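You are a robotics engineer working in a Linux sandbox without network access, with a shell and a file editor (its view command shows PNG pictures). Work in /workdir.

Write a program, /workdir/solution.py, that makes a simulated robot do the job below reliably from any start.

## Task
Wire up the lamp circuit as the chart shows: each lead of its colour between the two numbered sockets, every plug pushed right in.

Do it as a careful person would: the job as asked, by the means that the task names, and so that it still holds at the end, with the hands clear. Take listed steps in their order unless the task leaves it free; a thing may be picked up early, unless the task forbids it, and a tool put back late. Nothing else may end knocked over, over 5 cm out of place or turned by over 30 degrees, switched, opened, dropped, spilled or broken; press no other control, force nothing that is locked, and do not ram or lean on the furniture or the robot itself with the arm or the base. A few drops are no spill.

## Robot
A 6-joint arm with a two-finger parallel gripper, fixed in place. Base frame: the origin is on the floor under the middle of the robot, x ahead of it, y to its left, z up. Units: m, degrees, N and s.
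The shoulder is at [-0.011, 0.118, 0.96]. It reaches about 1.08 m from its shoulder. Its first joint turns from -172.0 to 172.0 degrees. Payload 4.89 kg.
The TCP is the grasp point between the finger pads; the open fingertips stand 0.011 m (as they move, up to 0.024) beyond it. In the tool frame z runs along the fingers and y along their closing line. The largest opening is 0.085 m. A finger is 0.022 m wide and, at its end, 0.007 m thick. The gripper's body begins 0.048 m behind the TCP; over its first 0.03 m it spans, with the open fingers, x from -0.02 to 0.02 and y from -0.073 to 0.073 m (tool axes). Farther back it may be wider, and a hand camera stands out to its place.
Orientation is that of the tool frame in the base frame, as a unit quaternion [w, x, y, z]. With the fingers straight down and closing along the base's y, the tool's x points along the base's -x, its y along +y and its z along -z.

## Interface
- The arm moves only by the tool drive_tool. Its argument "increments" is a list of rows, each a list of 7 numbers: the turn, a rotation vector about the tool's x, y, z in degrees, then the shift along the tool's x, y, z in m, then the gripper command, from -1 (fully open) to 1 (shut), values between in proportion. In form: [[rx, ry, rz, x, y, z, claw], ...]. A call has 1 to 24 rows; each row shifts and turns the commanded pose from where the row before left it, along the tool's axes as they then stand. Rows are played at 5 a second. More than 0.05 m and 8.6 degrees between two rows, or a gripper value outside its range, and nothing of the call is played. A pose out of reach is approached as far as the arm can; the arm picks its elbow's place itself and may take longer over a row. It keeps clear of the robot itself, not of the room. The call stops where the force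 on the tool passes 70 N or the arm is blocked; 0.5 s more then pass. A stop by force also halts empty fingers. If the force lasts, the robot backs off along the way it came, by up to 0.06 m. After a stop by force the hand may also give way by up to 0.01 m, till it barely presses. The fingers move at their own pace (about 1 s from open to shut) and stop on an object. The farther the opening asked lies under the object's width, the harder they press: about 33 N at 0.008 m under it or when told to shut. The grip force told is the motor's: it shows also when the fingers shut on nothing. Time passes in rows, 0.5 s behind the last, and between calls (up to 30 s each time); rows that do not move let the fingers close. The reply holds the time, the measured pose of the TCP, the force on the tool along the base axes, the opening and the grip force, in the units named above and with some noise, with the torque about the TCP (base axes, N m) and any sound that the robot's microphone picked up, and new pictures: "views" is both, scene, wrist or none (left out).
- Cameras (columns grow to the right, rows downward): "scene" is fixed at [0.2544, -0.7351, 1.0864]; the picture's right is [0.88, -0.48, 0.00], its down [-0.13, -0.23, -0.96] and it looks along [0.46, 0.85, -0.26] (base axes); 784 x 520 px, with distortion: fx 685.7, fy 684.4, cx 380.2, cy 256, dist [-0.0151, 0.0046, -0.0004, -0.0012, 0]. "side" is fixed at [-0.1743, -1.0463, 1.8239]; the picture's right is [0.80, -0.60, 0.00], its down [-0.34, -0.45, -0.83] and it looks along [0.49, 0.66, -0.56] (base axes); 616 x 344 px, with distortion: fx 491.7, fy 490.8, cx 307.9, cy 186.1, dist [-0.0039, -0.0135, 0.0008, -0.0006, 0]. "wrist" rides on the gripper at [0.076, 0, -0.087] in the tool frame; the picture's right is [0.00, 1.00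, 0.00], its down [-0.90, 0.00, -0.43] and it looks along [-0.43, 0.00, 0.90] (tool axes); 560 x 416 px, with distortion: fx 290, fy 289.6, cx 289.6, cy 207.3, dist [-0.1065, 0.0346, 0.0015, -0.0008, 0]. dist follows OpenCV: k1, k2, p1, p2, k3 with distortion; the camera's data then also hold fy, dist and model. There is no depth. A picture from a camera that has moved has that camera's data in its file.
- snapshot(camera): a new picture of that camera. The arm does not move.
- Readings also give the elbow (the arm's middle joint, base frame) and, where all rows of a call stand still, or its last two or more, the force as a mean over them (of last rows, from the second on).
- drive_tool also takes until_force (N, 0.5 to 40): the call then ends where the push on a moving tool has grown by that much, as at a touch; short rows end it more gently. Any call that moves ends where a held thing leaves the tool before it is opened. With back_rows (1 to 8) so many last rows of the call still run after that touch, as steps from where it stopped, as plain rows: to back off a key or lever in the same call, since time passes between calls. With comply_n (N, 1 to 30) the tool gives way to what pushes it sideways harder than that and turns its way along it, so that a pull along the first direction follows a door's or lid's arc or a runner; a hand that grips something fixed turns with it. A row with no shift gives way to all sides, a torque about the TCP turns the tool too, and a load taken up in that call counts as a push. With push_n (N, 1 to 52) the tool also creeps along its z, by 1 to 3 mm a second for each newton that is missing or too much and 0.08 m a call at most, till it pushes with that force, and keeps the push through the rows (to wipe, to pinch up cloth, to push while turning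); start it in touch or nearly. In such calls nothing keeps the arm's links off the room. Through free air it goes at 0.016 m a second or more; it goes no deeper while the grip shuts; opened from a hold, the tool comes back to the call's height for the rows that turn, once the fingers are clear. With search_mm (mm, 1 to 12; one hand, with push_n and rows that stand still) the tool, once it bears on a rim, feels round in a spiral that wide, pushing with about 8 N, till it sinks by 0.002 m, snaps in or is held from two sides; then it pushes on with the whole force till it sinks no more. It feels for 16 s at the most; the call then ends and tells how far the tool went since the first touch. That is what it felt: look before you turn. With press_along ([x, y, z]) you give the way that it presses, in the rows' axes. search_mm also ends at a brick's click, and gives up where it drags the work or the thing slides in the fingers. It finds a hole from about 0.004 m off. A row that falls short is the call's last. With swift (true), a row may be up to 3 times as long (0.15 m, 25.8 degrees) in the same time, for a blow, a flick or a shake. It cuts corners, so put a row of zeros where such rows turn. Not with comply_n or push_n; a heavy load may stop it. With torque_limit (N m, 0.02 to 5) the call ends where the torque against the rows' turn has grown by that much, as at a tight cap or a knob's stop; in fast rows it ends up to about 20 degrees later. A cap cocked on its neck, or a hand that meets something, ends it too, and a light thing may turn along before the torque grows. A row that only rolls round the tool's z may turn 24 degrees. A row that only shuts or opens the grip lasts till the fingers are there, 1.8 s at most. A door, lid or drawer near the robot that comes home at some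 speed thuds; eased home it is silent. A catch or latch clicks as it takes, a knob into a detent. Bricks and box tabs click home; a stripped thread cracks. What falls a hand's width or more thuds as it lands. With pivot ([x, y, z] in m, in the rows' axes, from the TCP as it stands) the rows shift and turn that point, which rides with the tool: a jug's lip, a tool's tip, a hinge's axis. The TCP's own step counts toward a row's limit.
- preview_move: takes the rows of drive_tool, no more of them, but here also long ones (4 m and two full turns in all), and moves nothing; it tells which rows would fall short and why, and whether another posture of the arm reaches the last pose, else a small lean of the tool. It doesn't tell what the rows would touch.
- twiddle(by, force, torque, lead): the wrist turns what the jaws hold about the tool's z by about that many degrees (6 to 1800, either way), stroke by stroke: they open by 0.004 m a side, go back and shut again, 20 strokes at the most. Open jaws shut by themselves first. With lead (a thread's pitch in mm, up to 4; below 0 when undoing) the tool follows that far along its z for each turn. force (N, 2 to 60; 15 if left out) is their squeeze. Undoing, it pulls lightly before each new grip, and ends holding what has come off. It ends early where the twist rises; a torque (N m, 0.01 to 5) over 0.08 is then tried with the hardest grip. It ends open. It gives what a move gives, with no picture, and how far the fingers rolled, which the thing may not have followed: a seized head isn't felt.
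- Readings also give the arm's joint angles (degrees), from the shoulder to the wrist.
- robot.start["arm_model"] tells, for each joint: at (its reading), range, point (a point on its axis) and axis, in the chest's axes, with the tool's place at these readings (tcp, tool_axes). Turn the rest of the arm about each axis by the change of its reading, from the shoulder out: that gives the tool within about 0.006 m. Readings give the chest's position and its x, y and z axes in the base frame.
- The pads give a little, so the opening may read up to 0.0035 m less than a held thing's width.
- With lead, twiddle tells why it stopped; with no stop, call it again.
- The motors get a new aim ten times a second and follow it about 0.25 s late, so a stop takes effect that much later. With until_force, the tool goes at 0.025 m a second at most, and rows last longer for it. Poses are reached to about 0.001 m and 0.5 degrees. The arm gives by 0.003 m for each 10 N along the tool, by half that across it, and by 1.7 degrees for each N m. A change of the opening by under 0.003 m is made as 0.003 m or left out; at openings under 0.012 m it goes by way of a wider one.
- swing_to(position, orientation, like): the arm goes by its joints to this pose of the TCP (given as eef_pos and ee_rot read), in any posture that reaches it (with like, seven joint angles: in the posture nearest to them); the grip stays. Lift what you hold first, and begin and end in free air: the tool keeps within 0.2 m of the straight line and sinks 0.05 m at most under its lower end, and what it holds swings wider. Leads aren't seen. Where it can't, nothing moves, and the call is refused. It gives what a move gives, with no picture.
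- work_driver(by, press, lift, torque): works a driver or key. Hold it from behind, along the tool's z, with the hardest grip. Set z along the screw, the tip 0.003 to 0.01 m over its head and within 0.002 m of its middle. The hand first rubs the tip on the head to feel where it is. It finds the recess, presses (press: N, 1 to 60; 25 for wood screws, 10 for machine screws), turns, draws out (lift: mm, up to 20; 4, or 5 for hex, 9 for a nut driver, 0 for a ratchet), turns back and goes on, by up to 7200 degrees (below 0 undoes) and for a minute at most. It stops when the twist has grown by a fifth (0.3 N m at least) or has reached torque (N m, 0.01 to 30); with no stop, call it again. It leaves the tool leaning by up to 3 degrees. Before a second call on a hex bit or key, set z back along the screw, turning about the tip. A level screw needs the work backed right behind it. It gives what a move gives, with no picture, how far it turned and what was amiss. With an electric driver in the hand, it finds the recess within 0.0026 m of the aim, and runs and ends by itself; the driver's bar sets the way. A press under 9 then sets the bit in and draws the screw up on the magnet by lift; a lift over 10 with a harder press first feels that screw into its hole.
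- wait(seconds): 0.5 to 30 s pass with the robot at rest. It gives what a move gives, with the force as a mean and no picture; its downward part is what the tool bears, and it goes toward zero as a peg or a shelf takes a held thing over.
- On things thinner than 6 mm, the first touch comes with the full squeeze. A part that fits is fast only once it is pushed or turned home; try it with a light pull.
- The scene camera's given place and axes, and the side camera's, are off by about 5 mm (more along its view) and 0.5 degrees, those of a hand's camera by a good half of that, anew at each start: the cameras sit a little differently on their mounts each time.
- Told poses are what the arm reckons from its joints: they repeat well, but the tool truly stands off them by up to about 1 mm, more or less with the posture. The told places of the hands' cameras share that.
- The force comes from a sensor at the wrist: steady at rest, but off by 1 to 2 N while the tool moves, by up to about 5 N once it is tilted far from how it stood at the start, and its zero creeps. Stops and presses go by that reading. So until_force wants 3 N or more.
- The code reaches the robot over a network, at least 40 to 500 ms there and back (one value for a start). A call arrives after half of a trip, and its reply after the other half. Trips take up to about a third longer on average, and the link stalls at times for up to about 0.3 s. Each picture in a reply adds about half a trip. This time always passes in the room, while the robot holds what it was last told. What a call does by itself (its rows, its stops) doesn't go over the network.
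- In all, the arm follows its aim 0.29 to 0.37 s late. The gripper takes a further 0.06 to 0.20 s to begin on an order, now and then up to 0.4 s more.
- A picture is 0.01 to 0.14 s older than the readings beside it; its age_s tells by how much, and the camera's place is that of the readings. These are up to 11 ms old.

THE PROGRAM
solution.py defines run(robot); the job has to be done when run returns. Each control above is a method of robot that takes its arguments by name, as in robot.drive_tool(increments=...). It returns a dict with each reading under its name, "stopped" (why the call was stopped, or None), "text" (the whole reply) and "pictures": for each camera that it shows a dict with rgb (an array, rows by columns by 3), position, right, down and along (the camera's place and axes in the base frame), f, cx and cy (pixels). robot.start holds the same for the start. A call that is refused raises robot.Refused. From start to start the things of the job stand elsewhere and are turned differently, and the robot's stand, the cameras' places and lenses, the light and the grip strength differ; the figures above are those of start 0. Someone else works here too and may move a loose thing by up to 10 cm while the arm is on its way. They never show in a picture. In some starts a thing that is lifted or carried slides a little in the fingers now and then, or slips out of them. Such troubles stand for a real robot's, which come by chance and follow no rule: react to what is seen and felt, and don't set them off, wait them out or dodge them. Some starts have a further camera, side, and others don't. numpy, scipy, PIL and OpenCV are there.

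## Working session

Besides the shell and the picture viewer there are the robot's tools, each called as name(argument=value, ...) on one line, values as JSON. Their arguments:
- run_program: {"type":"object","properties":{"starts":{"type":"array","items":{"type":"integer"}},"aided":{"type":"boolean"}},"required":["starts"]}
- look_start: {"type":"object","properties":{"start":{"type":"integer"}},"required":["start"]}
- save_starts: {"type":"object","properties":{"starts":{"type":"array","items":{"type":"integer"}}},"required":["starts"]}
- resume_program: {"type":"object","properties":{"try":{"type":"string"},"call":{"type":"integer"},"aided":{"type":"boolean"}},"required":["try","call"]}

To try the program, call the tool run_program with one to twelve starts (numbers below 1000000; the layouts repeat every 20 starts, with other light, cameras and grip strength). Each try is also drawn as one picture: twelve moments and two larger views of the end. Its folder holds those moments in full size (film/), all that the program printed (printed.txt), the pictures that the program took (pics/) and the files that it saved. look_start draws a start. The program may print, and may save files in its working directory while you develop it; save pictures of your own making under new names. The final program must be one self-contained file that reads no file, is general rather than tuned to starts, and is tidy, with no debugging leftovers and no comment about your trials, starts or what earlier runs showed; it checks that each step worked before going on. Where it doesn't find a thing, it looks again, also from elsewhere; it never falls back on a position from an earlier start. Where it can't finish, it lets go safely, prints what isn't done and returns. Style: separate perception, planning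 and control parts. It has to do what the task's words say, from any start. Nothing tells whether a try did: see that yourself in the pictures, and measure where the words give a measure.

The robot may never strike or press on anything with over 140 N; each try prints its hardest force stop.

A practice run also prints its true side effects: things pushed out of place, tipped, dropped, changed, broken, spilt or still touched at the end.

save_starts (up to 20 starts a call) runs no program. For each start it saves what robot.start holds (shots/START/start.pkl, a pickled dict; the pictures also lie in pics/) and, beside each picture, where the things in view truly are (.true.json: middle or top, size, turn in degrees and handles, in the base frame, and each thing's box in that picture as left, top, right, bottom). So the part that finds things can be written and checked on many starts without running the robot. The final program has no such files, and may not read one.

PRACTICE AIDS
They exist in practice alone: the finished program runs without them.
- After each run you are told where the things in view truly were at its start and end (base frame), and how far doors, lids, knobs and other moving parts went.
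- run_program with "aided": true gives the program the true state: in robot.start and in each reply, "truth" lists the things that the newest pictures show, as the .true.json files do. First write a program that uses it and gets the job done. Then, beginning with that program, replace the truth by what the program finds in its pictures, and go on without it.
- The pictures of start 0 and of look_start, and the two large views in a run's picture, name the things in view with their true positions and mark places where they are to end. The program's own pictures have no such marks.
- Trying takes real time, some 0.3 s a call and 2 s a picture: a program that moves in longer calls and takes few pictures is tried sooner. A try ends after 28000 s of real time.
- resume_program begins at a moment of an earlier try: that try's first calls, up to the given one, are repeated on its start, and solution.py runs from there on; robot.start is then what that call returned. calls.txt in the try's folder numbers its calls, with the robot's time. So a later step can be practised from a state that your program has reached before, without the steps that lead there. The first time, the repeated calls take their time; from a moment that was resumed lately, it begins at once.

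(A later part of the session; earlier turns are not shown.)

```bash
cd /workdir; ls; ls runs | tail -20; wc -l src/*; cat dev/build.sh
```

```text
dev
main.py
pics
runs
shots
solution.py
src
start0
v
007_start0
008_start0
008_start3
008_start4
009_start4
010_start0
010_start3
010_start4
011_start4
012_start4
013_start4
014_start4
015_start20
015_start21
015_start23
015_start25
015_start26
015_start27
015_start28
015_start29
  172 src/10_base.py
   97 src/20_sockets.py
  307 src/30_leads.py
  231 src/35_fit.py
  247 src/50_plan.py
   93 src/60_hand.py
  177 src/65_skills.py
  286 src/70_job.py
 1610 total
#!/bin/bash
cd /workdir; cat src/*.py > main.py
if [ -n "$1" ]; then cat main.py "$@" > solution.py; else cp main.py solution.py; fi
python3 -c "import ast;ast.parse(open('/workdir/solution.py').read())"
```

```bash
cd /workdir; cat src/10_base.py src/20_sockets.py
```

```text
"""Wire up the lamp circuit: seven leads, fourteen plugs, as the chart shows.

Parts: apparatus, geometry, perception, planning, control, job. Units: m, degrees, N.
"""
import itertools
import re
from collections import Counter
from dataclasses import dataclass, field, replace
from functools import cached_property

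import cv2
import numpy as np
from scipy import ndimage
from scipy.optimize import least_squares
from scipy.spatial.transform import Rotation

# ======================================================================== apparatus

COLOURS = ("red", "yellow", "green", "blue", "black")
# Colours as multiples of the bench top's colour, which cancels light and colour cast.
LEAD_RGB = np.array([[1.22, 0.33, 0.36], [1.63, 1.19, 0.40], [0.43, 0.70, 0.46],
                     [0.34, 0.50, 1.03], [0.37, 0.32, 0.38]], np.float32)

# Sockets 1 to 14 on the fronts of the boxes: ring colour and distance from socket 1.
RING_COLOURS = ("yellow", "yellow", "red", "black", "red", "black", "yellow", "yellow",
                "yellow", "yellow", "yellow", "yellow", "red", "black")
SOCKET_SPACING = np.array([0, 52, 119, 171, 238, 290, 357, 409, 472.5, 505.5, 538.5, 571.5, 635, 687]) / 1000
SOCKET_HEIGHT = 0.026
RING_RADIUS = 0.008

# The chart: each lead's colour and its two sockets.
CHART = (("red", 3, 2), ("red", 1, 5), ("yellow", 6, 9), ("yellow", 11, 8), ("black", 7, 4),
         ("green", 10, 13), ("blue", 12, 14))

# A plug along its axis, from the middle of its body.
BODY_HALF = 0.0168
BODY_RADIUS = 0.006
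PIN_TIP = 0.0343
PIN_RADIUS = 0.002
SLEEVE_END = -0.028
SLEEVE_SECTIONS = ((-0.021, 0.0035), (-0.023, 0.0032), (-0.025, 0.0029))
CABLE_RADIUS = 0.0018
CABLE_LENGTH = 0.40

# The boxes and the chart seen from the side: (from this far behind the fronts, this high).
BOX_PROFILE = ((-0.003, 0.052), (0.012, 0.100), (0.075, 0.450))

# The hand.
ARM_REACH = 1.08
ARM_GIVE = np.array([0.00015, 0.00015, 0.0003])  # per newton, with the fingers down
FULL_OPENING = 0.085
FINGER_REACH = 0.0243
FINGER_HALF_WIDTH = 0.011
FINGER_THICKNESS = 0.0075
LARGEST_YAW = 125.0

# ======================================================================== geometry

UP = np.array([0.0, 0.0, 1.0])
AHEAD = np.array([1.0, 0.0, 0.0])
FINGERS_DOWN = np.diag([-1.0, 1.0, -1.0])


def heading(yaw, pitch=0.0):
    """Unit vector of a direction."""
    yaw, pitch = np.radians([yaw, pitch])
    return np.array([np.cos(yaw) * np.cos(pitch), np.sin(yaw) * np.cos(pitch), np.sin(pitch)])


def bearing(vector):
    return float(np.degrees(np.arctan2(vector[1], vector[0])))


def wrap(angle):
    return (angle + 180.0) % 360.0 - 180.0


def attitude(yaw, pitch=0.0):
    """The turn that takes x to a direction, without roll."""
    return Rotation.from_euler("ZY", [yaw, -pitch], degrees=True).as_matrix()


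def hand_axes(yaw, tilt=0.0):
    """Tool axes with the fingers down, facing along yaw, and raised forward by tilt."""
    return attitude(yaw, tilt) @ FINGERS_DOWN


def sample(image, pixels):
    """Bilinear values of an image at pixels given as (..., 2) columns and rows."""
    pixels = np.asarray(pixels, np.float32)
    flat = pixels.reshape(-1, 2)
    padded = np.resize(flat, (-(-len(flat) // 1024), 1024, 2)) if len(flat) > 1024 else flat[None]
    values = cv2.remap(image, padded, None, cv2.INTER_LINEAR, borderMode=cv2.BORDER_REPLICATE)
    return values.reshape(-1, *image.shape[2:])[:len(flat)].reshape(pixels.shape[:-1] + image.shape[2:])


class View:
    """A picture of the hand camera. mount corrects the told place: a turn and a shift."""

    def __init__(self, picture, mount=np.zeros(6)):
        self.rgb = np.asarray(picture["rgb"], np.float32)
        self.focal = np.array([picture["f"], picture.get("fy", picture["f"])], float)
        self.centre = np.array([picture["cx"], picture["cy"]], float)
        self.dist = np.array(picture.get("dist", np.zeros(5)), float)
        self.told_position = np.array(picture["position"], float)
        u, _, vt = np.linalg.svd(np.array([picture["right"], picture["down"], picture["along"]], float).T)
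        self.told_axes = u @ vt
        self.set_mount(mount)

    @cached_property
    def tint(self):
        """Median colour of the pale green bench top; where too little of it shows, an estimate."""
        pixels = cv2.blur(self.rgb, (5, 5)).reshape(-1, 3)
        r, g, b = pixels.T
        bench = (g > 1.04 * r) & (g > 1.04 * b) & (g < 1.35 * r) & (g < 1.4 * b) & (g > 70)
        if bench.sum() < 3000:
            return max(np.percentile(g, 70), 1.0) * np.array([0.88, 1.0, 0.86])
        return np.median(pixels[bench], axis=0)

    def set_mount(self, mount):
        self.axes = self.told_axes @ Rotation.from_rotvec(mount[:3]).as_matrix()
        self.position = self.told_position + self.told_axes @ mount[3:]

    def project(self, points):
        local = (np.asarray(points, float) - self.position) @ self.axes
        depth = np.maximum(local[..., 2], 1e-3)
        x, y = np.clip(local[..., 0] / depth, -2, 2), np.clip(local[..., 1] / depth, -2, 2)
        k1, k2, p1, p2, k3 = self.dist
        r2 = x * x + y * y
        gain = 1 + r2 * (k1 + r2 * (k2 + r2 * k3))
        bent = np.stack([x * gain + 2 * p1 * x * y + p2 * (r2 + 2 * x * x),
                         y * gain + p1 * (r2 + 2 * y * y) + 2 * p2 * x * y], -1)
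        return bent * self.focal + self.centre

    def rays(self, pixels):
        matrix = np.array([[self.focal[0], 0, self.centre[0]], [0, self.focal[1], self.centre[1]], [0, 0, 1]])
        flat = cv2.undistortPointsIter(np.asarray(pixels, float).reshape(-1, 1, 2), matrix, self.dist,
                                       None, None, (cv2.TERM_CRITERIA_COUNT, 20, 0)).reshape(-1, 2)
        rays = np.c_[flat, np.ones(len(flat))] @ self.axes.T
        return rays / np.linalg.norm(rays, axis=1, keepdims=True)

    def shows(self, pixels, margin=2):
        rows, columns = self.rgb.shape[:2]
        return ((pixels[..., 0] >= margin) & (pixels[..., 0] < columns - margin)
                & (pixels[..., 1] >= margin) & (pixels[..., 1] < rows - margin))


@dataclass
class Row:
    """The row of boxes. Its frame lies on the bench: x into the sockets, y to the left."""
    middle: np.ndarray
    yaw: float
    offsets: np.ndarray = field(default_factory=lambda: SOCKET_SPACING[-1] / 2 - SOCKET_SPACING)

    @property
    def axes(self):
        return np.column_stack([heading(self.yaw), heading(self.yaw + 90), UP])

    @property
    def origin(self):
        return self.middle - SOCKET_HEIGHT * UP

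    def to_base(self, points):
        return self.origin + np.asarray(points, float) @ self.axes.T

    def from_base(self, points):
        return (np.asarray(points, float) - self.origin) @ self.axes

    @property
    def sockets(self):
        return self.middle + np.outer(self.offsets, heading(self.yaw + 90))


# ======================================================================== perception: sockets


def ring_maps(view):
    """How much each pixel looks like a small yellow, red or black spot."""
    r, g, b = (view.rgb / view.tint).transpose(2, 0, 1)
    planes = {"yellow": np.minimum(0.75 * r, g) - b, "red": 0.5 * (r - 1.3 * g), "black": -0.5 * r}
    return {name: cv2.GaussianBlur(plane, (0, 0), 1.5) - cv2.GaussianBlur(plane, (0, 0), 4.0)
            for name, plane in planes.items()}


def find_row(view):
    """The row's rough place from one far picture: pairs of yellow spots vote for the pattern."""
    maps = ring_maps(view)
    peaks = (maps["yellow"] == ndimage.maximum_filter(maps["yellow"], 7)) & (maps["yellow"] > 0.025)
    pixels = np.argwhere(peaks)[:, ::-1]
    rays = view.rays(pixels) if len(pixels) else np.zeros((0, 3))
    rays = rays[rays[:, 2] < -0.2]
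    floor = rays / -rays[:, 2:]
    left, right = np.nonzero(floor[:, None, 1] - floor[None, :, 1] > 0.2)
    span = floor[right] - floor[left]
    length = np.linalg.norm(span, axis=1)
    best, best_score = None, 0.55
    for i, j in ((0, 11), (1, 10), (0, 7), (1, 6), (6, 11)):
        drop = (SOCKET_SPACING[j] - SOCKET_SPACING[i]) / length
        keep = (drop > 0.12) & (drop < 0.5) & (np.abs(span[:, 0]) < 0.7 * length)
        if not keep.any():
            continue
        way = span[keep] / length[keep, None]
        first = view.position + floor[left[keep]] * drop[keep, None]
        points = first[:, None] + (SOCKET_SPACING - SOCKET_SPACING[i])[None, :, None] * way[:, None]
        spots = view.project(points)
        hits = np.stack([sample(maps[name], spots[:, k]) for k, name in enumerate(RING_COLOURS)], 1)
        between = sample(maps["yellow"], (spots[:, 1:] + spots[:, :-1]) / 2)
        score = ((np.clip(hits / 0.05, -1, 1) * view.shows(spots)).mean(1)
                 - np.clip(between / 0.05, 0, 1).mean(1))
        score[np.linalg.norm(points.mean(1)[:, :2], axis=1) > ARM_REACH] = 0
        k = int(np.argmax(score))
        if score[k] > best_score:
            best_score = score[k]
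            best = Row((points[k, 0] + points[k, -1]) / 2, bearing(way[k]) + 90)
    return best


def find_ring(view, row, socket, reach):
    """Pixel of a socket's middle, sought within reach of where it is expected, or None."""
    cell = 0.0004
    half, rim = int((0.011 + reach) / cell), int(0.0105 / cell)
    steps = np.arange(-half, half + 1) * cell
    across = row.axes[:, 1]
    pixels = view.project(socket + steps[None, :, None] * across + steps[:, None, None] * UP)
    if not view.shows(pixels).all():
        return None
    patch = sample(np.ascontiguousarray(view.rgb[..., 2]), pixels)
    radius = np.hypot(*np.mgrid[-rim:rim + 1, -rim:rim + 1]) * cell
    template = np.clip((radius - RING_RADIUS) / 0.0015, -1, 1).astype(np.float32)
    mask = ((radius > 0.0045) & (radius < 0.0105)).astype(np.float32)
    match = np.nan_to_num(cv2.matchTemplate(patch, template, cv2.TM_CCOEFF_NORMED, mask=mask), posinf=0)
    i, j = np.unravel_index(np.argmax(match), match.shape)
    if match[i, j] < 0.88 or min(i, j) == 0 or max(i, j) == len(match) - 1:
        return None
    up, left = (k + rim - half + (a - c) / (2 * (a - 2 * b + c))
                for k, (a, b, c) in ((i, match[i - 1:i + 2, j]), (j, match[i, j - 1:j + 2])))
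    return view.project(socket + cell * (left * across + up * UP))


def adjust_row(views, row):
    """Fit the row, each socket and the camera's mount to the rings in near pictures."""
    nominal, mount = row.offsets, np.zeros(6)
    guess = np.r_[mount, row.middle, row.yaw, np.zeros(len(nominal))]
    spread = np.r_[np.full(3, 0.006), np.full(3, 0.003), np.full(3, 0.05), 5.0, np.full(len(nominal), 0.002)]

    def unpack(values):
        for view in views:
            view.set_mount(values[:6])
        return Row(values[6:9], values[9], nominal + values[10:])

    def errors(scaled, seen):
        sockets = unpack(guess + scaled * spread).sockets
        pixels = [view.project(sockets)[k] - pixel for view, k, pixel in seen]
        return np.r_[np.ravel(pixels) / 0.4, scaled]

    scaled = np.zeros(len(guess))
    for reach in (0.012, 0.004):
        seen = [(view, k, find_ring(view, row, socket, reach))
                for view in views for k, socket in enumerate(row.sockets)]
        seen = [entry for entry in seen if entry[2] is not None]
        if len(seen) < 20:
            return None
        fit = least_squares(errors, scaled, args=(seen,), loss="soft_l1", f_scale=2.0)
        scaled = fit.x
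        row = unpack(guess + scaled * spread)
    if len({k for _, k, _ in seen}) < len(nominal) or np.median(np.abs(fit.fun)) > 2:
        return None
    return row, (guess + scaled * spread)[:6]
```

```bash
cd /workdir; cat src/30_leads.py src/35_fit.py
```

```text
# ======================================================================== perception: leads

# What the hand hides of the picture: (largest opening, corners of one half in focal lengths).
HAND_OUTLINES = (
    (0.030, [(0.0, 0.55), (-0.04, 0.55), (-0.04, 0.04), (-0.25, 0.04), (-0.34, 0.24), (-0.48, 0.26), (-1.1, 0.74)]),
    (0.085, [(0.0, 0.55), (-0.36, 0.55), (-0.30, 0.30), (-0.31, 0.10), (-0.47, 0.10), (-0.62, 0.34),
             (-0.90, 0.36), (-1.1, 0.52)]),
)


def clear_of_hand(view, opening):
    """Mask of the pixels that the hand does not hide."""
    mask = np.ones(view.rgb.shape[:2], np.uint8)
    if opening is not None:
        corners = np.array(next(c for limit, c in HAND_OUTLINES if opening <= limit) + [(-1.1, 1), (0, 1)])
        for side in (1, -1):
            cv2.fillPoly(mask, [np.int32(corners * (side, 1) * view.focal + view.centre)], 0)
    return mask


def coverage(image, ground, shade=0.16):
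    """Share of each pixel that each lead colour covers; both inputs in bench colours.

    A pixel is explained as a lead's colour mixed with the ground, in somewhat more or less light.
    """
    noise = 0.035
    change = image - ground
    gg = (ground * ground).sum(-1) + (noise / shade) ** 2
    gc, cc = (ground * change).sum(-1), (change * change).sum(-1)
    costs, shares = [], []
    for colour in LEAD_RGB:
        way = colour - ground
        ww, wg, wc = (way * way).sum(-1) + 1e-4, (way * ground).sum(-1), (way * change).sum(-1)
        amount = np.clip((wc * gg - wg * gc) / (ww * gg - wg * wg), 0, 1.6)
        light = (gc - amount * wg) / gg
        costs.append(cc + amount * (amount * ww - 2 * wc) - light * light * gg)
        shares.append(np.clip(amount / np.maximum(1 + light, 0.3), 0, 1))
    costs = np.stack(costs, -1)
    least = costs.min(-1, keepdims=True)
    weights = np.exp((least - costs) / (2 * noise ** 2))
    fits = np.clip(2 - np.sqrt(np.maximum(least, 0)) / 0.14, 0, 1)
    return (np.stack(shares, -1) * weights / weights.sum(-1, keepdims=True) * fits).astype(np.float32)


@dataclass
class Grid:
    """Square cells over a level patch, in the row's frame."""
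    corner: np.ndarray
    shape: tuple
    cell: float = 0.001
    height: float = BODY_RADIUS

    @classmethod
    def around(cls, point, reach, cell=0.001, height=BODY_RADIUS):
        count = 2 * int(reach / cell)
        return cls(np.asarray(point)[:2] - reach, (count, count), cell, height)

    @property
    def points(self):
        return np.stack(np.mgrid[:self.shape[0], :self.shape[1]], -1) * self.cell + self.corner

    def pixels(self, points):
        return ((np.asarray(points)[..., :2] - self.corner) / self.cell)[..., ::-1]

    def read(self, image, points):
        return sample(image, self.pixels(points))

    def draw(self, image, points, width, value=1):
        line = np.int32(np.round(self.pixels(points) * 8))
        cv2.polylines(image, [line], False, value, max(1, int(round(width / self.cell))), shift=3)


WHOLE_BENCH = Grid(np.array([-0.44, -0.62]), (460, 1240))


class Sheet:
    """One picture laid flat on a grid, with the coverage of each lead colour."""

    def __init__(self, view, row, grid, opening):
        self.view, self.grid, self.eye = view, grid, row.from_base(view.position)
        cells = np.dstack([grid.points, np.full(grid.shape, grid.height)])
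        pixels = view.project(row.to_base(cells)).astype(np.float32)
        clear = cv2.remap(clear_of_hand(view, opening), pixels, None, cv2.INTER_NEAREST)
        self.seen = (clear > 0) & view.shows(pixels, 1)
        flat = cv2.remap(view.rgb, pixels, None, cv2.INTER_LINEAR, borderMode=cv2.BORDER_REPLICATE)
        self.image = (flat / view.tint).astype(np.float32)
        self.ground = self._ground()
        self.cover = coverage(self.image, self.ground) * self.seen[..., None]

    def _ground(self):
        """The picture without the leads: bench where bench lies all round, else the local median."""
        small, seen = self.image[::2, ::2], self.seen[::2, ::2]
        if seen.any():
            small = small[tuple(ndimage.distance_transform_edt(~seen, return_distances=False, return_indices=True))]
        small = cv2.blur(small, (2, 2))
        median = cv2.medianBlur(np.uint8(np.clip(small * 128, 0, 255)), 25).astype(np.float32) / 128
        level = np.maximum(small.mean(-1), 0.01)
        bench = np.float32((np.abs(small / level[..., None] - 1).max(-1) < 0.07) & (level > 0.72) & seen)
        weight = cv2.GaussianBlur(bench, (0, 0), 6)[..., None]
        near = cv2.GaussianBlur(small * bench[..., None], (0, 0), 6) / np.maximum(weight, 1e-3)
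        inside = cv2.morphologyEx(bench, cv2.MORPH_CLOSE, np.ones((25, 25)))[..., None] > 0
        return cv2.resize(np.where(inside & (weight > 0.02), near, median), self.grid.shape[::-1])

    def flatten(self, points):
        """Where points above or below the grid's level show on it."""
        rays = np.asarray(points) - self.eye
        return self.eye[:2] + rays[..., :2] * ((self.grid.height - self.eye[2]) / rays[..., 2:])


class Mosaic:
    """Sheets joined: each spot is taken from the nearest camera that saw it."""

    def __init__(self, sheets, favourite=None):
        self.sheets, self.grid = sheets, sheets[0].grid
        cells = self.grid.points
        distances = [np.where(s.seen, np.linalg.norm(cells - s.eye[:2], axis=-1) * (0.4 if s is favourite else 1), 9)
                     for s in sheets]
        self.source = np.argmin(distances, axis=0)
        self.seen = np.any([s.seen for s in sheets], axis=0)
        self.cover, ground = sheets[0].cover.copy(), sheets[0].ground.copy()
        for k, sheet in enumerate(sheets[1:], 1):
            own = self.source == k
            self.cover[own], ground[own] = sheet.cover[own], sheet.ground[own]
        self.top = self.seen & (ground[..., 1] > 0.66)

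    def sheet_at(self, point):
        column, line = np.clip(self.grid.pixels(point), 0, np.array(self.grid.shape[::-1]) - 1).astype(int)
        return self.sheets[self.source[line, column]]


@dataclass(eq=False)
class Plug:
    """A plug in the row's frame: the middle of its body, the way its pin points, its socket if in one."""
    colour: str
    middle: np.ndarray
    yaw: float
    pitch: float = 0.0
    score: float = 0.0
    socket: int = None

    @classmethod
    def seated(cls, colour, row, socket):
        return cls(colour, np.array([-BODY_HALF, row.offsets[socket], SOCKET_HEIGHT]), 0.0, score=1.3, socket=socket)

    @property
    def axes(self):
        return attitude(self.yaw, self.pitch)

    def point(self, along):
        return self.middle + np.multiply.outer(along, heading(self.yaw, self.pitch))

    def moved(self, turn, shift):
        way = turn @ heading(self.yaw, self.pitch)
        return replace(self, middle=turn @ self.middle + shift, yaw=bearing(way), pitch=np.degrees(np.arcsin(way[2])))


def plug_scores(grid, cover, middles, yaws):
    """How well a coverage plane shows a plug, with its sleeve and cable, at each middle and yaw."""
    cos, sin = np.cos(np.radians(yaws))[:, None], np.sin(np.radians(yaws))[:, None]

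    def mean(alongs, sides):
        along, side = np.array(list(itertools.product(alongs, sides))).T / 1000
        offsets = np.stack([cos * along - sin * side, sin * along + cos * side], -1)
        return grid.read(cover, middles[:, None, None] + offsets[None]).mean(-1)

    body = mean(range(-15, 16, 5), (-4.5, 0, 4.5))
    sleeve = mean((-21, -24, -27), (-1.5, 1.5))
    cable = mean((-32, -36, -40), (0,))
    front = mean((21, 24, 27), (-3, 0, 3))
    neck = mean((-23, -27), (-6.5, 6.5))
    flanks = mean(range(-14, 15, 7), (-9.5, 9.5))
    return body + 0.3 * sleeve + 0.15 * cable - 0.35 * front - 0.3 * neck - 0.4 * flanks


def best_plug(grid, planes, colour, middle, yaw, reach):
    """The plug within reach cells of a guess that all the coverage planes show best."""
    middles = middle[:2] + np.mgrid[-reach:reach + 1, -reach:reach + 1].reshape(2, -1).T * grid.cell
    yaws = yaw + np.arange(-3, 4) * reach
    scores = np.min([plug_scores(grid, plane, middles, yaws) for plane in planes], axis=0)
    k, j = np.unravel_index(np.argmax(scores), scores.shape)
    return Plug(colour, np.r_[middles[k], BODY_RADIUS], float(wrap(yaws[j])), score=float(scores.max()))


def find_plugs(mosaic, colour, seated=(), least=0.7):
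    """Loose plugs of one colour, best first. One whose direction is in doubt is given both ways round."""
    grid = mosaic.grid
    whole = mosaic.cover[..., COLOURS.index(colour)] * mosaic.top
    for plug, (index, sheet) in itertools.product(seated, enumerate(mosaic.sheets)):
        if plug.colour == colour:
            wiped = np.ones(grid.shape, np.uint8)
            grid.draw(wiped, sheet.flatten(plug.point([BODY_HALF, -BODY_HALF - 0.004])), 0.017, 0)
            whole *= wiped | (mosaic.source != index)
    unclaimed = whole.copy()
    middles = grid.points[::2, ::2][cv2.blur(whole, (7, 7))[::2, ::2] > 0.6]
    middles = middles[middles[:, 0] < -0.006]
    if not len(middles):
        return []
    yaws = np.arange(-180, 180, 7.5)
    scores = plug_scores(grid, whole, middles, yaws)
    plugs = []
    while len(plugs) < 12 and scores.max() > least - 0.1:
        k, j = np.unravel_index(np.argmax(scores), scores.shape)
        plug = best_plug(grid, (whole, unclaimed), colour, middles[k], yaws[j], 2)
        twin = best_plug(grid, (whole, unclaimed), colour, plug.middle, plug.yaw + 180, 4)
        if plug.score > least:
            plugs += [plug, twin] if twin.score > plug.score - 0.3 else [plug]
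        grid.draw(unclaimed, plug.point([-0.013, 0.013]), 0.013, 0)
        close = np.linalg.norm(middles - plug.middle[:2], axis=1)
        scores[close < 0.008] = -1
        again = (close >= 0.008) & (close < 0.045)
        if again.any():
            scores[again] = np.minimum(scores[again], plug_scores(grid, unclaimed, middles[again], yaws))
    return plugs


CABLE_STEP = 0.005


def cable_evidence(mosaic, colour):
    """Per cell: above zero where this colour's cable shows, about zero where it could be hidden."""
    k = COLOURS.index(colour)
    own = mosaic.cover[..., k]
    ridge = own - cv2.morphologyEx(own, cv2.MORPH_OPEN, np.ones((19, 19)))
    evidence = np.clip((ridge - 0.3) / 0.35, -0.8, 0.8) + 0.2 * ridge
    others = cv2.dilate(mosaic.cover.sum(-1) - own, np.ones((3, 3))) > 0.4
    return np.where(others | ~mosaic.top, np.clip(evidence, -0.1, np.where(mosaic.top, 1, 0.5)), evidence).astype(np.float32)


def trace_cable(grid, evidence, start, yaw, ends=None):
    """Follow a cable by a beam search. Gives the best path, and the best (score, path) to each end.

    start and ends are where sleeves end; each end is a point with the yaw of its plug.
    """
    turns = np.radians([0, 4, -4, 9, -9, 16, -16, 25, -25, 36, -36])
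    spots = start + np.outer([-0.002, 0, 0.002], heading(yaw + 90)[:2])
    ways, scores = np.full(3, np.radians(yaw + 180)), np.zeros(3)
    history, reached = [(spots, np.zeros(3, int))], {}

    def path(index):
        points = []
        for places, parents in history[::-1]:
            points.append(places[index])
            index = parents[index]
        return np.array(points[::-1])

    longest = None
    for count in range(1, int((1.15 * CABLE_LENGTH if ends else 0.16) / CABLE_STEP)):
        parents = np.repeat(np.arange(len(spots)), len(turns))
        turn = np.tile(turns, len(spots))
        ways = ways[parents] + turn
        step = CABLE_STEP * np.c_[np.cos(ways), np.sin(ways)]
        spots = spots[parents] + step
        scores = (scores[parents] + (grid.read(evidence, spots) + grid.read(evidence, spots - step / 2)) / 2
                  - 2.2 * turn ** 2)
        order = np.argsort(-scores)
        keys = np.round(spots[order] / 0.002) @ [1, 2000] + 1e7 * np.round(ways[order] / 0.15)
        keep = order[np.sort(np.unique(keys, return_index=True)[1])[:700]]
        spots, ways, scores = spots[keep], ways[keep], scores[keep]
        history.append((spots, parents[keep]))
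        length = count * CABLE_STEP
        if length <= 0.15:
            longest = (scores[0] / count, path(0))
        for name, (point, end_yaw) in (ends or {}).items():
            miss, slant = np.linalg.norm(spots - point, axis=1), 1 - np.cos(ways - np.radians(end_yaw))
            rated = ((scores - 500 * miss - 8 * slant) / count - 3 * max(0, abs(length / CABLE_LENGTH - 1) - 0.06))
            rated[miss > 0.012] = -9
            k = int(np.argmax(rated))
            if rated[k] > reached.get(name, (-1,))[0]:
                reached[name] = (rated[k], path(k))
    return longest, reached


@dataclass(eq=False)
class Lead:
    """The plugs of one lead that were found, and its cable from the first of them on."""
    plugs: tuple
    cable: np.ndarray
    score: float

    def cable_from(self, plug):
        return self.cable if plug is self.plugs[0] else self.cable[::-1]


def distinct(plugs):
    return all(np.linalg.norm(a.middle - b.middle) > 0.008 for a, b in itertools.combinations(plugs, 2))


def find_leads(mosaic, colour, seated, anchors, count):
    """Up to count unfinished leads of a colour. anchors are the seated plugs of those that are half done."""
    loose = find_plugs(mosaic, colour, seated)
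    options, common = [], cable_evidence(mosaic, colour)
    for plug in anchors + loose:
        sheet, anchored = mosaic.sheet_at(plug.middle), plug.socket is not None
        evidence = cable_evidence(Mosaic(mosaic.sheets, sheet), colour) if anchored else common
        ends = {other: (other.point(SLEEVE_END)[:2], other.yaw) for other in loose if distinct([plug, other])}
        start = sheet.flatten(plug.point(SLEEVE_END))
        (quality, stub), reached = trace_cable(mosaic.grid, evidence, start, plug.yaw, ends)
        options += [Lead((plug, other), cable, 1.5 * score + 0.3 * (plug.score + other.score) + anchored)
                    for other, (score, cable) in reached.items() if score > 0.15]
        if anchored or (quality > 0.2 and plug.score > 0.9):
            options.append(Lead((plug,), stub, 0.25 * quality + 0.2 * plug.score + anchored))
            if count == 1 and anchors and not anchored:
                options.append(Lead((anchors[0], plug), stub[::-1], options[-1].score + 1.3))
    choices = [choice for size in range(count + 1) for choice in itertools.combinations(options, size)
               if distinct([plug for lead in choice for plug in lead.plugs])]
    return list(max(choices, key=lambda choice: sum(lead.score for lead in choice)))


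# ======================================================================== perception: one plug, closely

PIN_CONTRAST = np.array([0.5, -0.75, 0.5])


def contrast_of(colour):
    """The mix of channels that best tells a lead's colour from the bench, lit or shaded."""
    difference = LEAD_RGB[COLOURS.index(colour)] - 1
    mix = difference - 0.6 * difference.mean()
    return mix / np.linalg.norm(mix)


def rim(directions):
    """Points on the body's section, a square with round corners, in given directions from its axis."""
    return directions * BODY_RADIUS / np.linalg.norm(directions, 3.5, axis=-1, keepdims=True)


def outline(eye, held):
    """A plug's outline as seen from eye, all in its own frame: points, outward directions, which are the pin's."""
    axis = np.array([1.0, 0.0, 0.0])
    up = eye * (0, 1, 1) / np.hypot(*eye[1:])
    side = np.cross(up, axis)
    marks = []
    for out in (side, -side):
        marks += [(t * axis + r * out, out, False) for t, r in SLEEVE_SECTIONS]
        marks += [(t * axis + 0.8 * PIN_RADIUS * out, out, True) for t in (0.025, 0.027, 0.029)]
        if not held:
            fan = rim(out + np.outer(np.linspace(-1, 1, 21), up))
            marks += [(t * axis + fan[np.argmax(fan @ out)], out, False) for t in np.linspace(-0.014, 0.014, 11)]
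    for end, angles in ((1, (-45, -35, -20, 20, 35, 45)), (-1, (-56, -50, -44, 44, 50, 56))):
        for angle in np.radians(angles):
            spoke = np.sin(angle) * side - end * np.sign(eye[0] - end * BODY_HALF) * np.cos(angle) * up
            marks.append((end * BODY_HALF * axis + rim(spoke), end * axis, False))
    ray = PIN_TIP * axis - eye
    ahead = axis - ray[0] * ray / (ray @ ray)
    ahead /= np.linalg.norm(ahead)
    marks += [((PIN_TIP - PIN_RADIUS) * axis + PIN_RADIUS * ahead + t * side, ahead, True) for t in (-0.0004, 0, 0.0004)]
    return map(np.array, zip(*marks))


def find_edges(view, row, plug, reach, held):
    """Edges of the picture near a plug's outline: the outline's points, edge pixels, normals and weights."""
    points, outward, pin = outline((row.from_base(view.position) - plug.middle) @ plug.axes, held)
    pixels = view.project(row.to_base(plug.middle + points @ plug.axes.T))
    normals = view.project(row.to_base(plug.middle + (points + 0.001 * outward) @ plug.axes.T)) - pixels
    normals /= np.linalg.norm(normals, axis=1, keepdims=True)
    contrasts = np.where(pin[:, None], PIN_CONTRAST, contrast_of(plug.colour))
    steps = np.arange(-reach - 1, reach + 1.01, 0.25)
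    lines = (pixels[:, None, None] + steps[None, :, None, None] * normals[:, None, None]
             + np.array([-0.7, 0, 0.7])[None, None, :, None] * (normals[:, ::-1] * (1, -1))[:, None, None])
    profiles = (sample(view.rgb, lines).mean(2) / view.tint * contrasts[:, None]).sum(-1)
    drops = -ndimage.gaussian_filter1d(profiles, 2.5, axis=1, order=1, mode="nearest") * 4
    best = np.argmax(drops * np.exp(-0.5 * (steps / (1.5 * reach)) ** 2), axis=1)
    strength = drops[np.arange(len(best)), best]
    bumps = np.maximum(drops - 0.6 * strength[:, None], 0) * (np.abs(steps - steps[best, None]) < 2)
    offsets = (bumps * steps).sum(1) / np.maximum(bumps.sum(1), 1e-9)
    weights = np.clip(strength / np.where(pin, 0.04, 0.05) - 0.3, 0, 1) * (np.abs(offsets) < reach) * view.shows(pixels)
    return points, pixels + offsets[:, None] * normals, normals, weights * np.where(pin, 0.6, 1)


def fit_plug(views, row, plug, spread, held=False, reaches=(5, 2.5, 2)):
    """Refine a plug's pose from its edges. Gives the plug and the share of its outline that agrees.

    spread tells how far off the guess may be: along, sideways, up, yaw, pitch.
    """
    def posed(values):
        shift = values[:5] * spread
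        return replace(plug, middle=plug.middle + plug.axes @ shift[:3], yaw=plug.yaw + shift[3],
                       pitch=plug.pitch + shift[4])

    def misses(values, edges):
        trial = posed(values)
        return np.concatenate([
            ((pixels - view.project(row.to_base(trial.middle + points @ trial.axes.T))) * normals).sum(1)
            for view, (points, pixels, normals, _) in zip(views, edges)]) - 0.1 * values[5]

    values = np.zeros(6)
    for reach in reaches:
        edges = [find_edges(view, row, posed(values), reach, held) for view in views]
        weights = np.concatenate([edge[3] for edge in edges])
        values = least_squares(lambda v: np.r_[weights * misses(v, edges) / (0.2 * reach), v], values,
                               loss="cauchy", f_scale=1.5, max_nfev=12).x
    agreeing = (weights > 0.2) & (np.abs(misses(values, edges)) < 1)
    return posed(values), float(agreeing.mean())


def measure_loose(views, row, plug):
    """A loose plug's exact pose; one that lies flat within the error is taken to lie flat."""
    free, agreement = fit_plug(views, row, plug, (0.003, 0.003, 0.004, 6, 10), reaches=(7, 4, 2.5, 2))
    if abs(free.middle[2] - BODY_RADIUS - 0.0005) > 0.0016 or abs(free.pitch) > 2.7:
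        return free, agreement
    flat = replace(free, middle=np.r_[free.middle[:2], BODY_RADIUS], pitch=0.0)
    return fit_plug(views, row, flat, (0.002, 0.002, 1e-6, 3, 1e-3), reaches=(2.5, 2))[0], agreement


def disc(diameter):
    return cv2.getStructuringElement(cv2.MORPH_ELLIPSE, (diameter, diameter))


def grow(mask, cells):
    return cv2.dilate(np.uint8(mask), disc(2 * cells + 1)) > 0


def at_least(mask, diameter):
    """The parts of a mask that are so many cells thick."""
    return cv2.morphologyEx(np.uint8(mask), cv2.MORPH_OPEN, disc(diameter)) > 0


def bridged(mask, length):
    """A mask with its straight gaps up to that many cells filled."""
    result = np.zeros(mask.shape, bool)
    for yaw in range(0, 180, 10):
        line, arm = np.zeros((length, length), np.uint8), np.int32(np.round(length // 2 * heading(yaw)[:2]))
        cv2.line(line, length // 2 - arm, length // 2 + arm, 1)
        result |= cv2.morphologyEx(np.uint8(mask), cv2.MORPH_CLOSE, line | line[::-1, ::-1]) > 0
    return result


def black_and_metal(sheet, coloured):
    """Masks of black things and of pins. Beside a colour, black counts only as part of a black thing."""
    smooth = cv2.blur(sheet.image, (3, 3))
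    grey = at_least((smooth[..., 1] < 0.95 * smooth.mean(-1)) & ~grow(coloured, 2) & sheet.seen, 2)
    metal = at_least(grey & (smooth.mean(-1) > 0.7), 2)
    low, high = sheet.image.min(-1), sheet.image.max(-1)
    dark = (high < 0.56) & (low > 0.6 * high) & (sheet.image[..., 1] < 1.02 * sheet.image.mean(-1)) & sheet.seen
    sure = grey & ~metal
    dark = at_least(dark & ~grow(sheet.cover[..., [0, 3]].sum(-1) > 0.5, 1), 2) | sure
    labels, count = ndimage.label(grow(dark, 1))
    sizes = np.bincount(labels[sure & (high < 0.56)], minlength=count + 1)
    return dark & (sizes[labels] > 25), metal


class Surroundings:
    """What lies round a plug, from two near sheets: masks of things that are not the plug or its cable.

    any: all of them. tall: those higher than a flat cable. thick: plug bodies. fixed: seated plugs.
    """

    def __init__(self, sheets, plug, seated):
        self.sheets, self.grid, self.plug = sheets, sheets[0].grid, plug
        mosaic = Mosaic(sheets)
        self.seen = sheets[0].seen & sheets[1].seen
        evidence = np.mean([cable_evidence(Mosaic([sheet]), plug.colour) for sheet in sheets], axis=0)
        start = np.mean([sheet.flatten(plug.point(SLEEVE_END)) for sheet in sheets], axis=0)
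        self.cable = trace_cable(self.grid, evidence, start, plug.yaw)[0][1]
        self.cable_shows = self.grid.read(evidence, self.cable) > 0.25
        solid, foreign, tall = zip(*[self._analyse(sheet) for sheet in sheets])
        raised = [foreign[k] & ~grow(solid[1 - k], 1) & self.seen for k in (0, 1)]
        self.any = foreign[0] | foreign[1] | ~mosaic.seen
        self.thick = at_least(foreign[0], 9) | at_least(foreign[1], 9)
        self.tall = tall[0] | tall[1] | (grow(at_least(raised[0] | raised[1], 2), 3) & self.any)
        fixed = np.zeros(self.grid.shape, np.uint8)
        for other in seated:
            self.grid.draw(fixed, other.point([BODY_HALF, -BODY_HALF + 0.004]), 2 * BODY_RADIUS)
            self.grid.draw(fixed, other.point([0, SLEEVE_END - 0.012]), 0.006)
        self.fixed = fixed > 0

    def _analyse(self, sheet):
        """Masks of one sheet: all solid things, those that are foreign, and those that look tall."""
        plug, grid = self.plug, self.grid
        coloured = sheet.cover[..., :4].sum(-1) > 0.5
        black, metal = black_and_metal(sheet, coloured)
        solid = coloured | black | metal
        alike = black if plug.colour == "black" else sheet.cover[..., COLOURS.index(plug.colour)] > 0.3
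        body, rest = np.zeros((2, *grid.shape), np.uint8)
        corners = [(x, y, z) for x in (-BODY_HALF, BODY_HALF) for y in (-0.006, 0.006) for z in (-0.004, 0.005)]
        spots = grid.pixels(sheet.flatten(plug.middle + np.array(corners) @ plug.axes.T))
        cv2.fillConvexPoly(body, cv2.convexHull(np.int32(np.round(spots))), 1)
        grid.draw(body, sheet.flatten(plug.point([0, SLEEVE_END])), 0.007)
        grid.draw(rest, sheet.flatten(plug.point([0, PIN_TIP])), 0.008)
        grid.draw(rest, self.cable, 0.008)
        own = grow(body, 2) | (rest > 0)
        unlike = at_least((coloured | black) & ~alike, 2)
        foreign = at_least(solid & ~own, 2) | unlike
        hidden = own & alike & bridged(foreign & ~metal, 31) & ~foreign
        across = ((unlike | hidden) & at_least(body, 3) & ~grow(body == 0, 2)) | (foreign & alike & grow(body, 3))
        tall = foreign & (at_least(solid & ~own, 7) | grow(metal & ~own, 1) | grow(across, 12))
        return solid, foreign | hidden, tall | across

    def area(self, mask, point, yaw, alongs, sides):
        """Square millimetres of a mask in the two strips left and right of a line through point."""
        along, side = np.meshgrid(np.arange(alongs[0], alongs[1], 0.001), np.arange(sides[0], sides[1], 0.001))
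        spots = [point[:2] + along[..., None] * heading(yaw)[:2] + sign * side[..., None] * heading(yaw + 90)[:2]
                 for sign in (1, -1)]
        return float(self.grid.read(np.float32(mask), np.array(spots)).sum())


def measure_held(view, row, plug):
    """The held plug's exact pose. If it is not about where it was gripped, it is sought more widely."""
    best, agreement = fit_plug([view], row, plug, (0.001, 0.001, 0.0008, 1.0, 3), held=True, reaches=(4, 2.5, 2))
    if agreement > 0.75:
        return best, agreement
    pivot = plug.point(-0.005)
    for along, pitch in itertools.product((0, -0.004, 0.004), (0, -8, 8, -17, 17)):
        way = heading(plug.yaw, plug.pitch + pitch)
        guess = replace(plug, middle=pivot + (0.005 + along) * way, pitch=plug.pitch + pitch)
        trial, share = fit_plug([view], row, guess, (0.003, 0.001, 0.001, 1.0, 6), held=True, reaches=(6, 3, 2))
        if share > agreement + 0.1:
            best, agreement = trial, share
    return best, agreement


def ring_beside_pin(view, row, hole):
    """How far left of its expected place a socket shows between the fingers, or None."""
    cell = 0.0002
    steps = np.arange(-35, 36) * cell
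    spots = hole + steps[None, :, None] * np.array([0, 1, 0]) + steps[:, None, None] * UP
    patch = sample(view.rgb.mean(-1), view.project(row.to_base(spots)))
    radius = np.hypot(*np.mgrid[-20:21, -20:21]) * cell
    template = np.float32(np.exp(-0.5 * ((radius - 0.003) / 0.0008) ** 2) - np.clip((0.0024 - radius) / 0.001, 0, 1))
    match = cv2.matchTemplate(patch, template, cv2.TM_CCOEFF_NORMED, mask=np.float32(radius < 0.0036))
    line, column = np.unravel_index(np.argmax(np.nan_to_num(match, posinf=0)), match.shape)
    return (column - 15) * cell if match[line, column] > 0.7 and 0 < column < 30 else None


def measure_gap(view, row, plug):
    """How far a plug stands out of its socket, by the rear edge of its body; None if no plug shows there."""
    points, outward, _ = outline(row.from_base(view.position) - plug.middle, held=False)
    gaps = np.arange(-0.002, 0.018, 0.0002)
    mix = contrast_of(plug.colour)
    mix = mix / (mix @ (LEAD_RGB[COLOURS.index(plug.colour)] - 1))
    spots = plug.middle + points - gaps[:, None, None] * AHEAD
    inside, outside = (sample(view.rgb, view.project(row.to_base(spots + depth * outward))) / view.tint @ mix
                       for depth in (-0.001, 0.001))
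    rear = (inside - outside)[:, outward[:, 0] < -0.9].mean(1)
    sides = (inside - outside)[:, np.abs(points[:, 0]) < 0.015].mean(1)
    best = int(np.argmax(rear))
    log('gap', plug.socket + 1, round(gaps[best] * 1000, 1), round(rear[best], 2), round(sides[best], 2))
    return float(gaps[best]) if rear[best] > 0.15 and sides[best] > 0.08 else None
```

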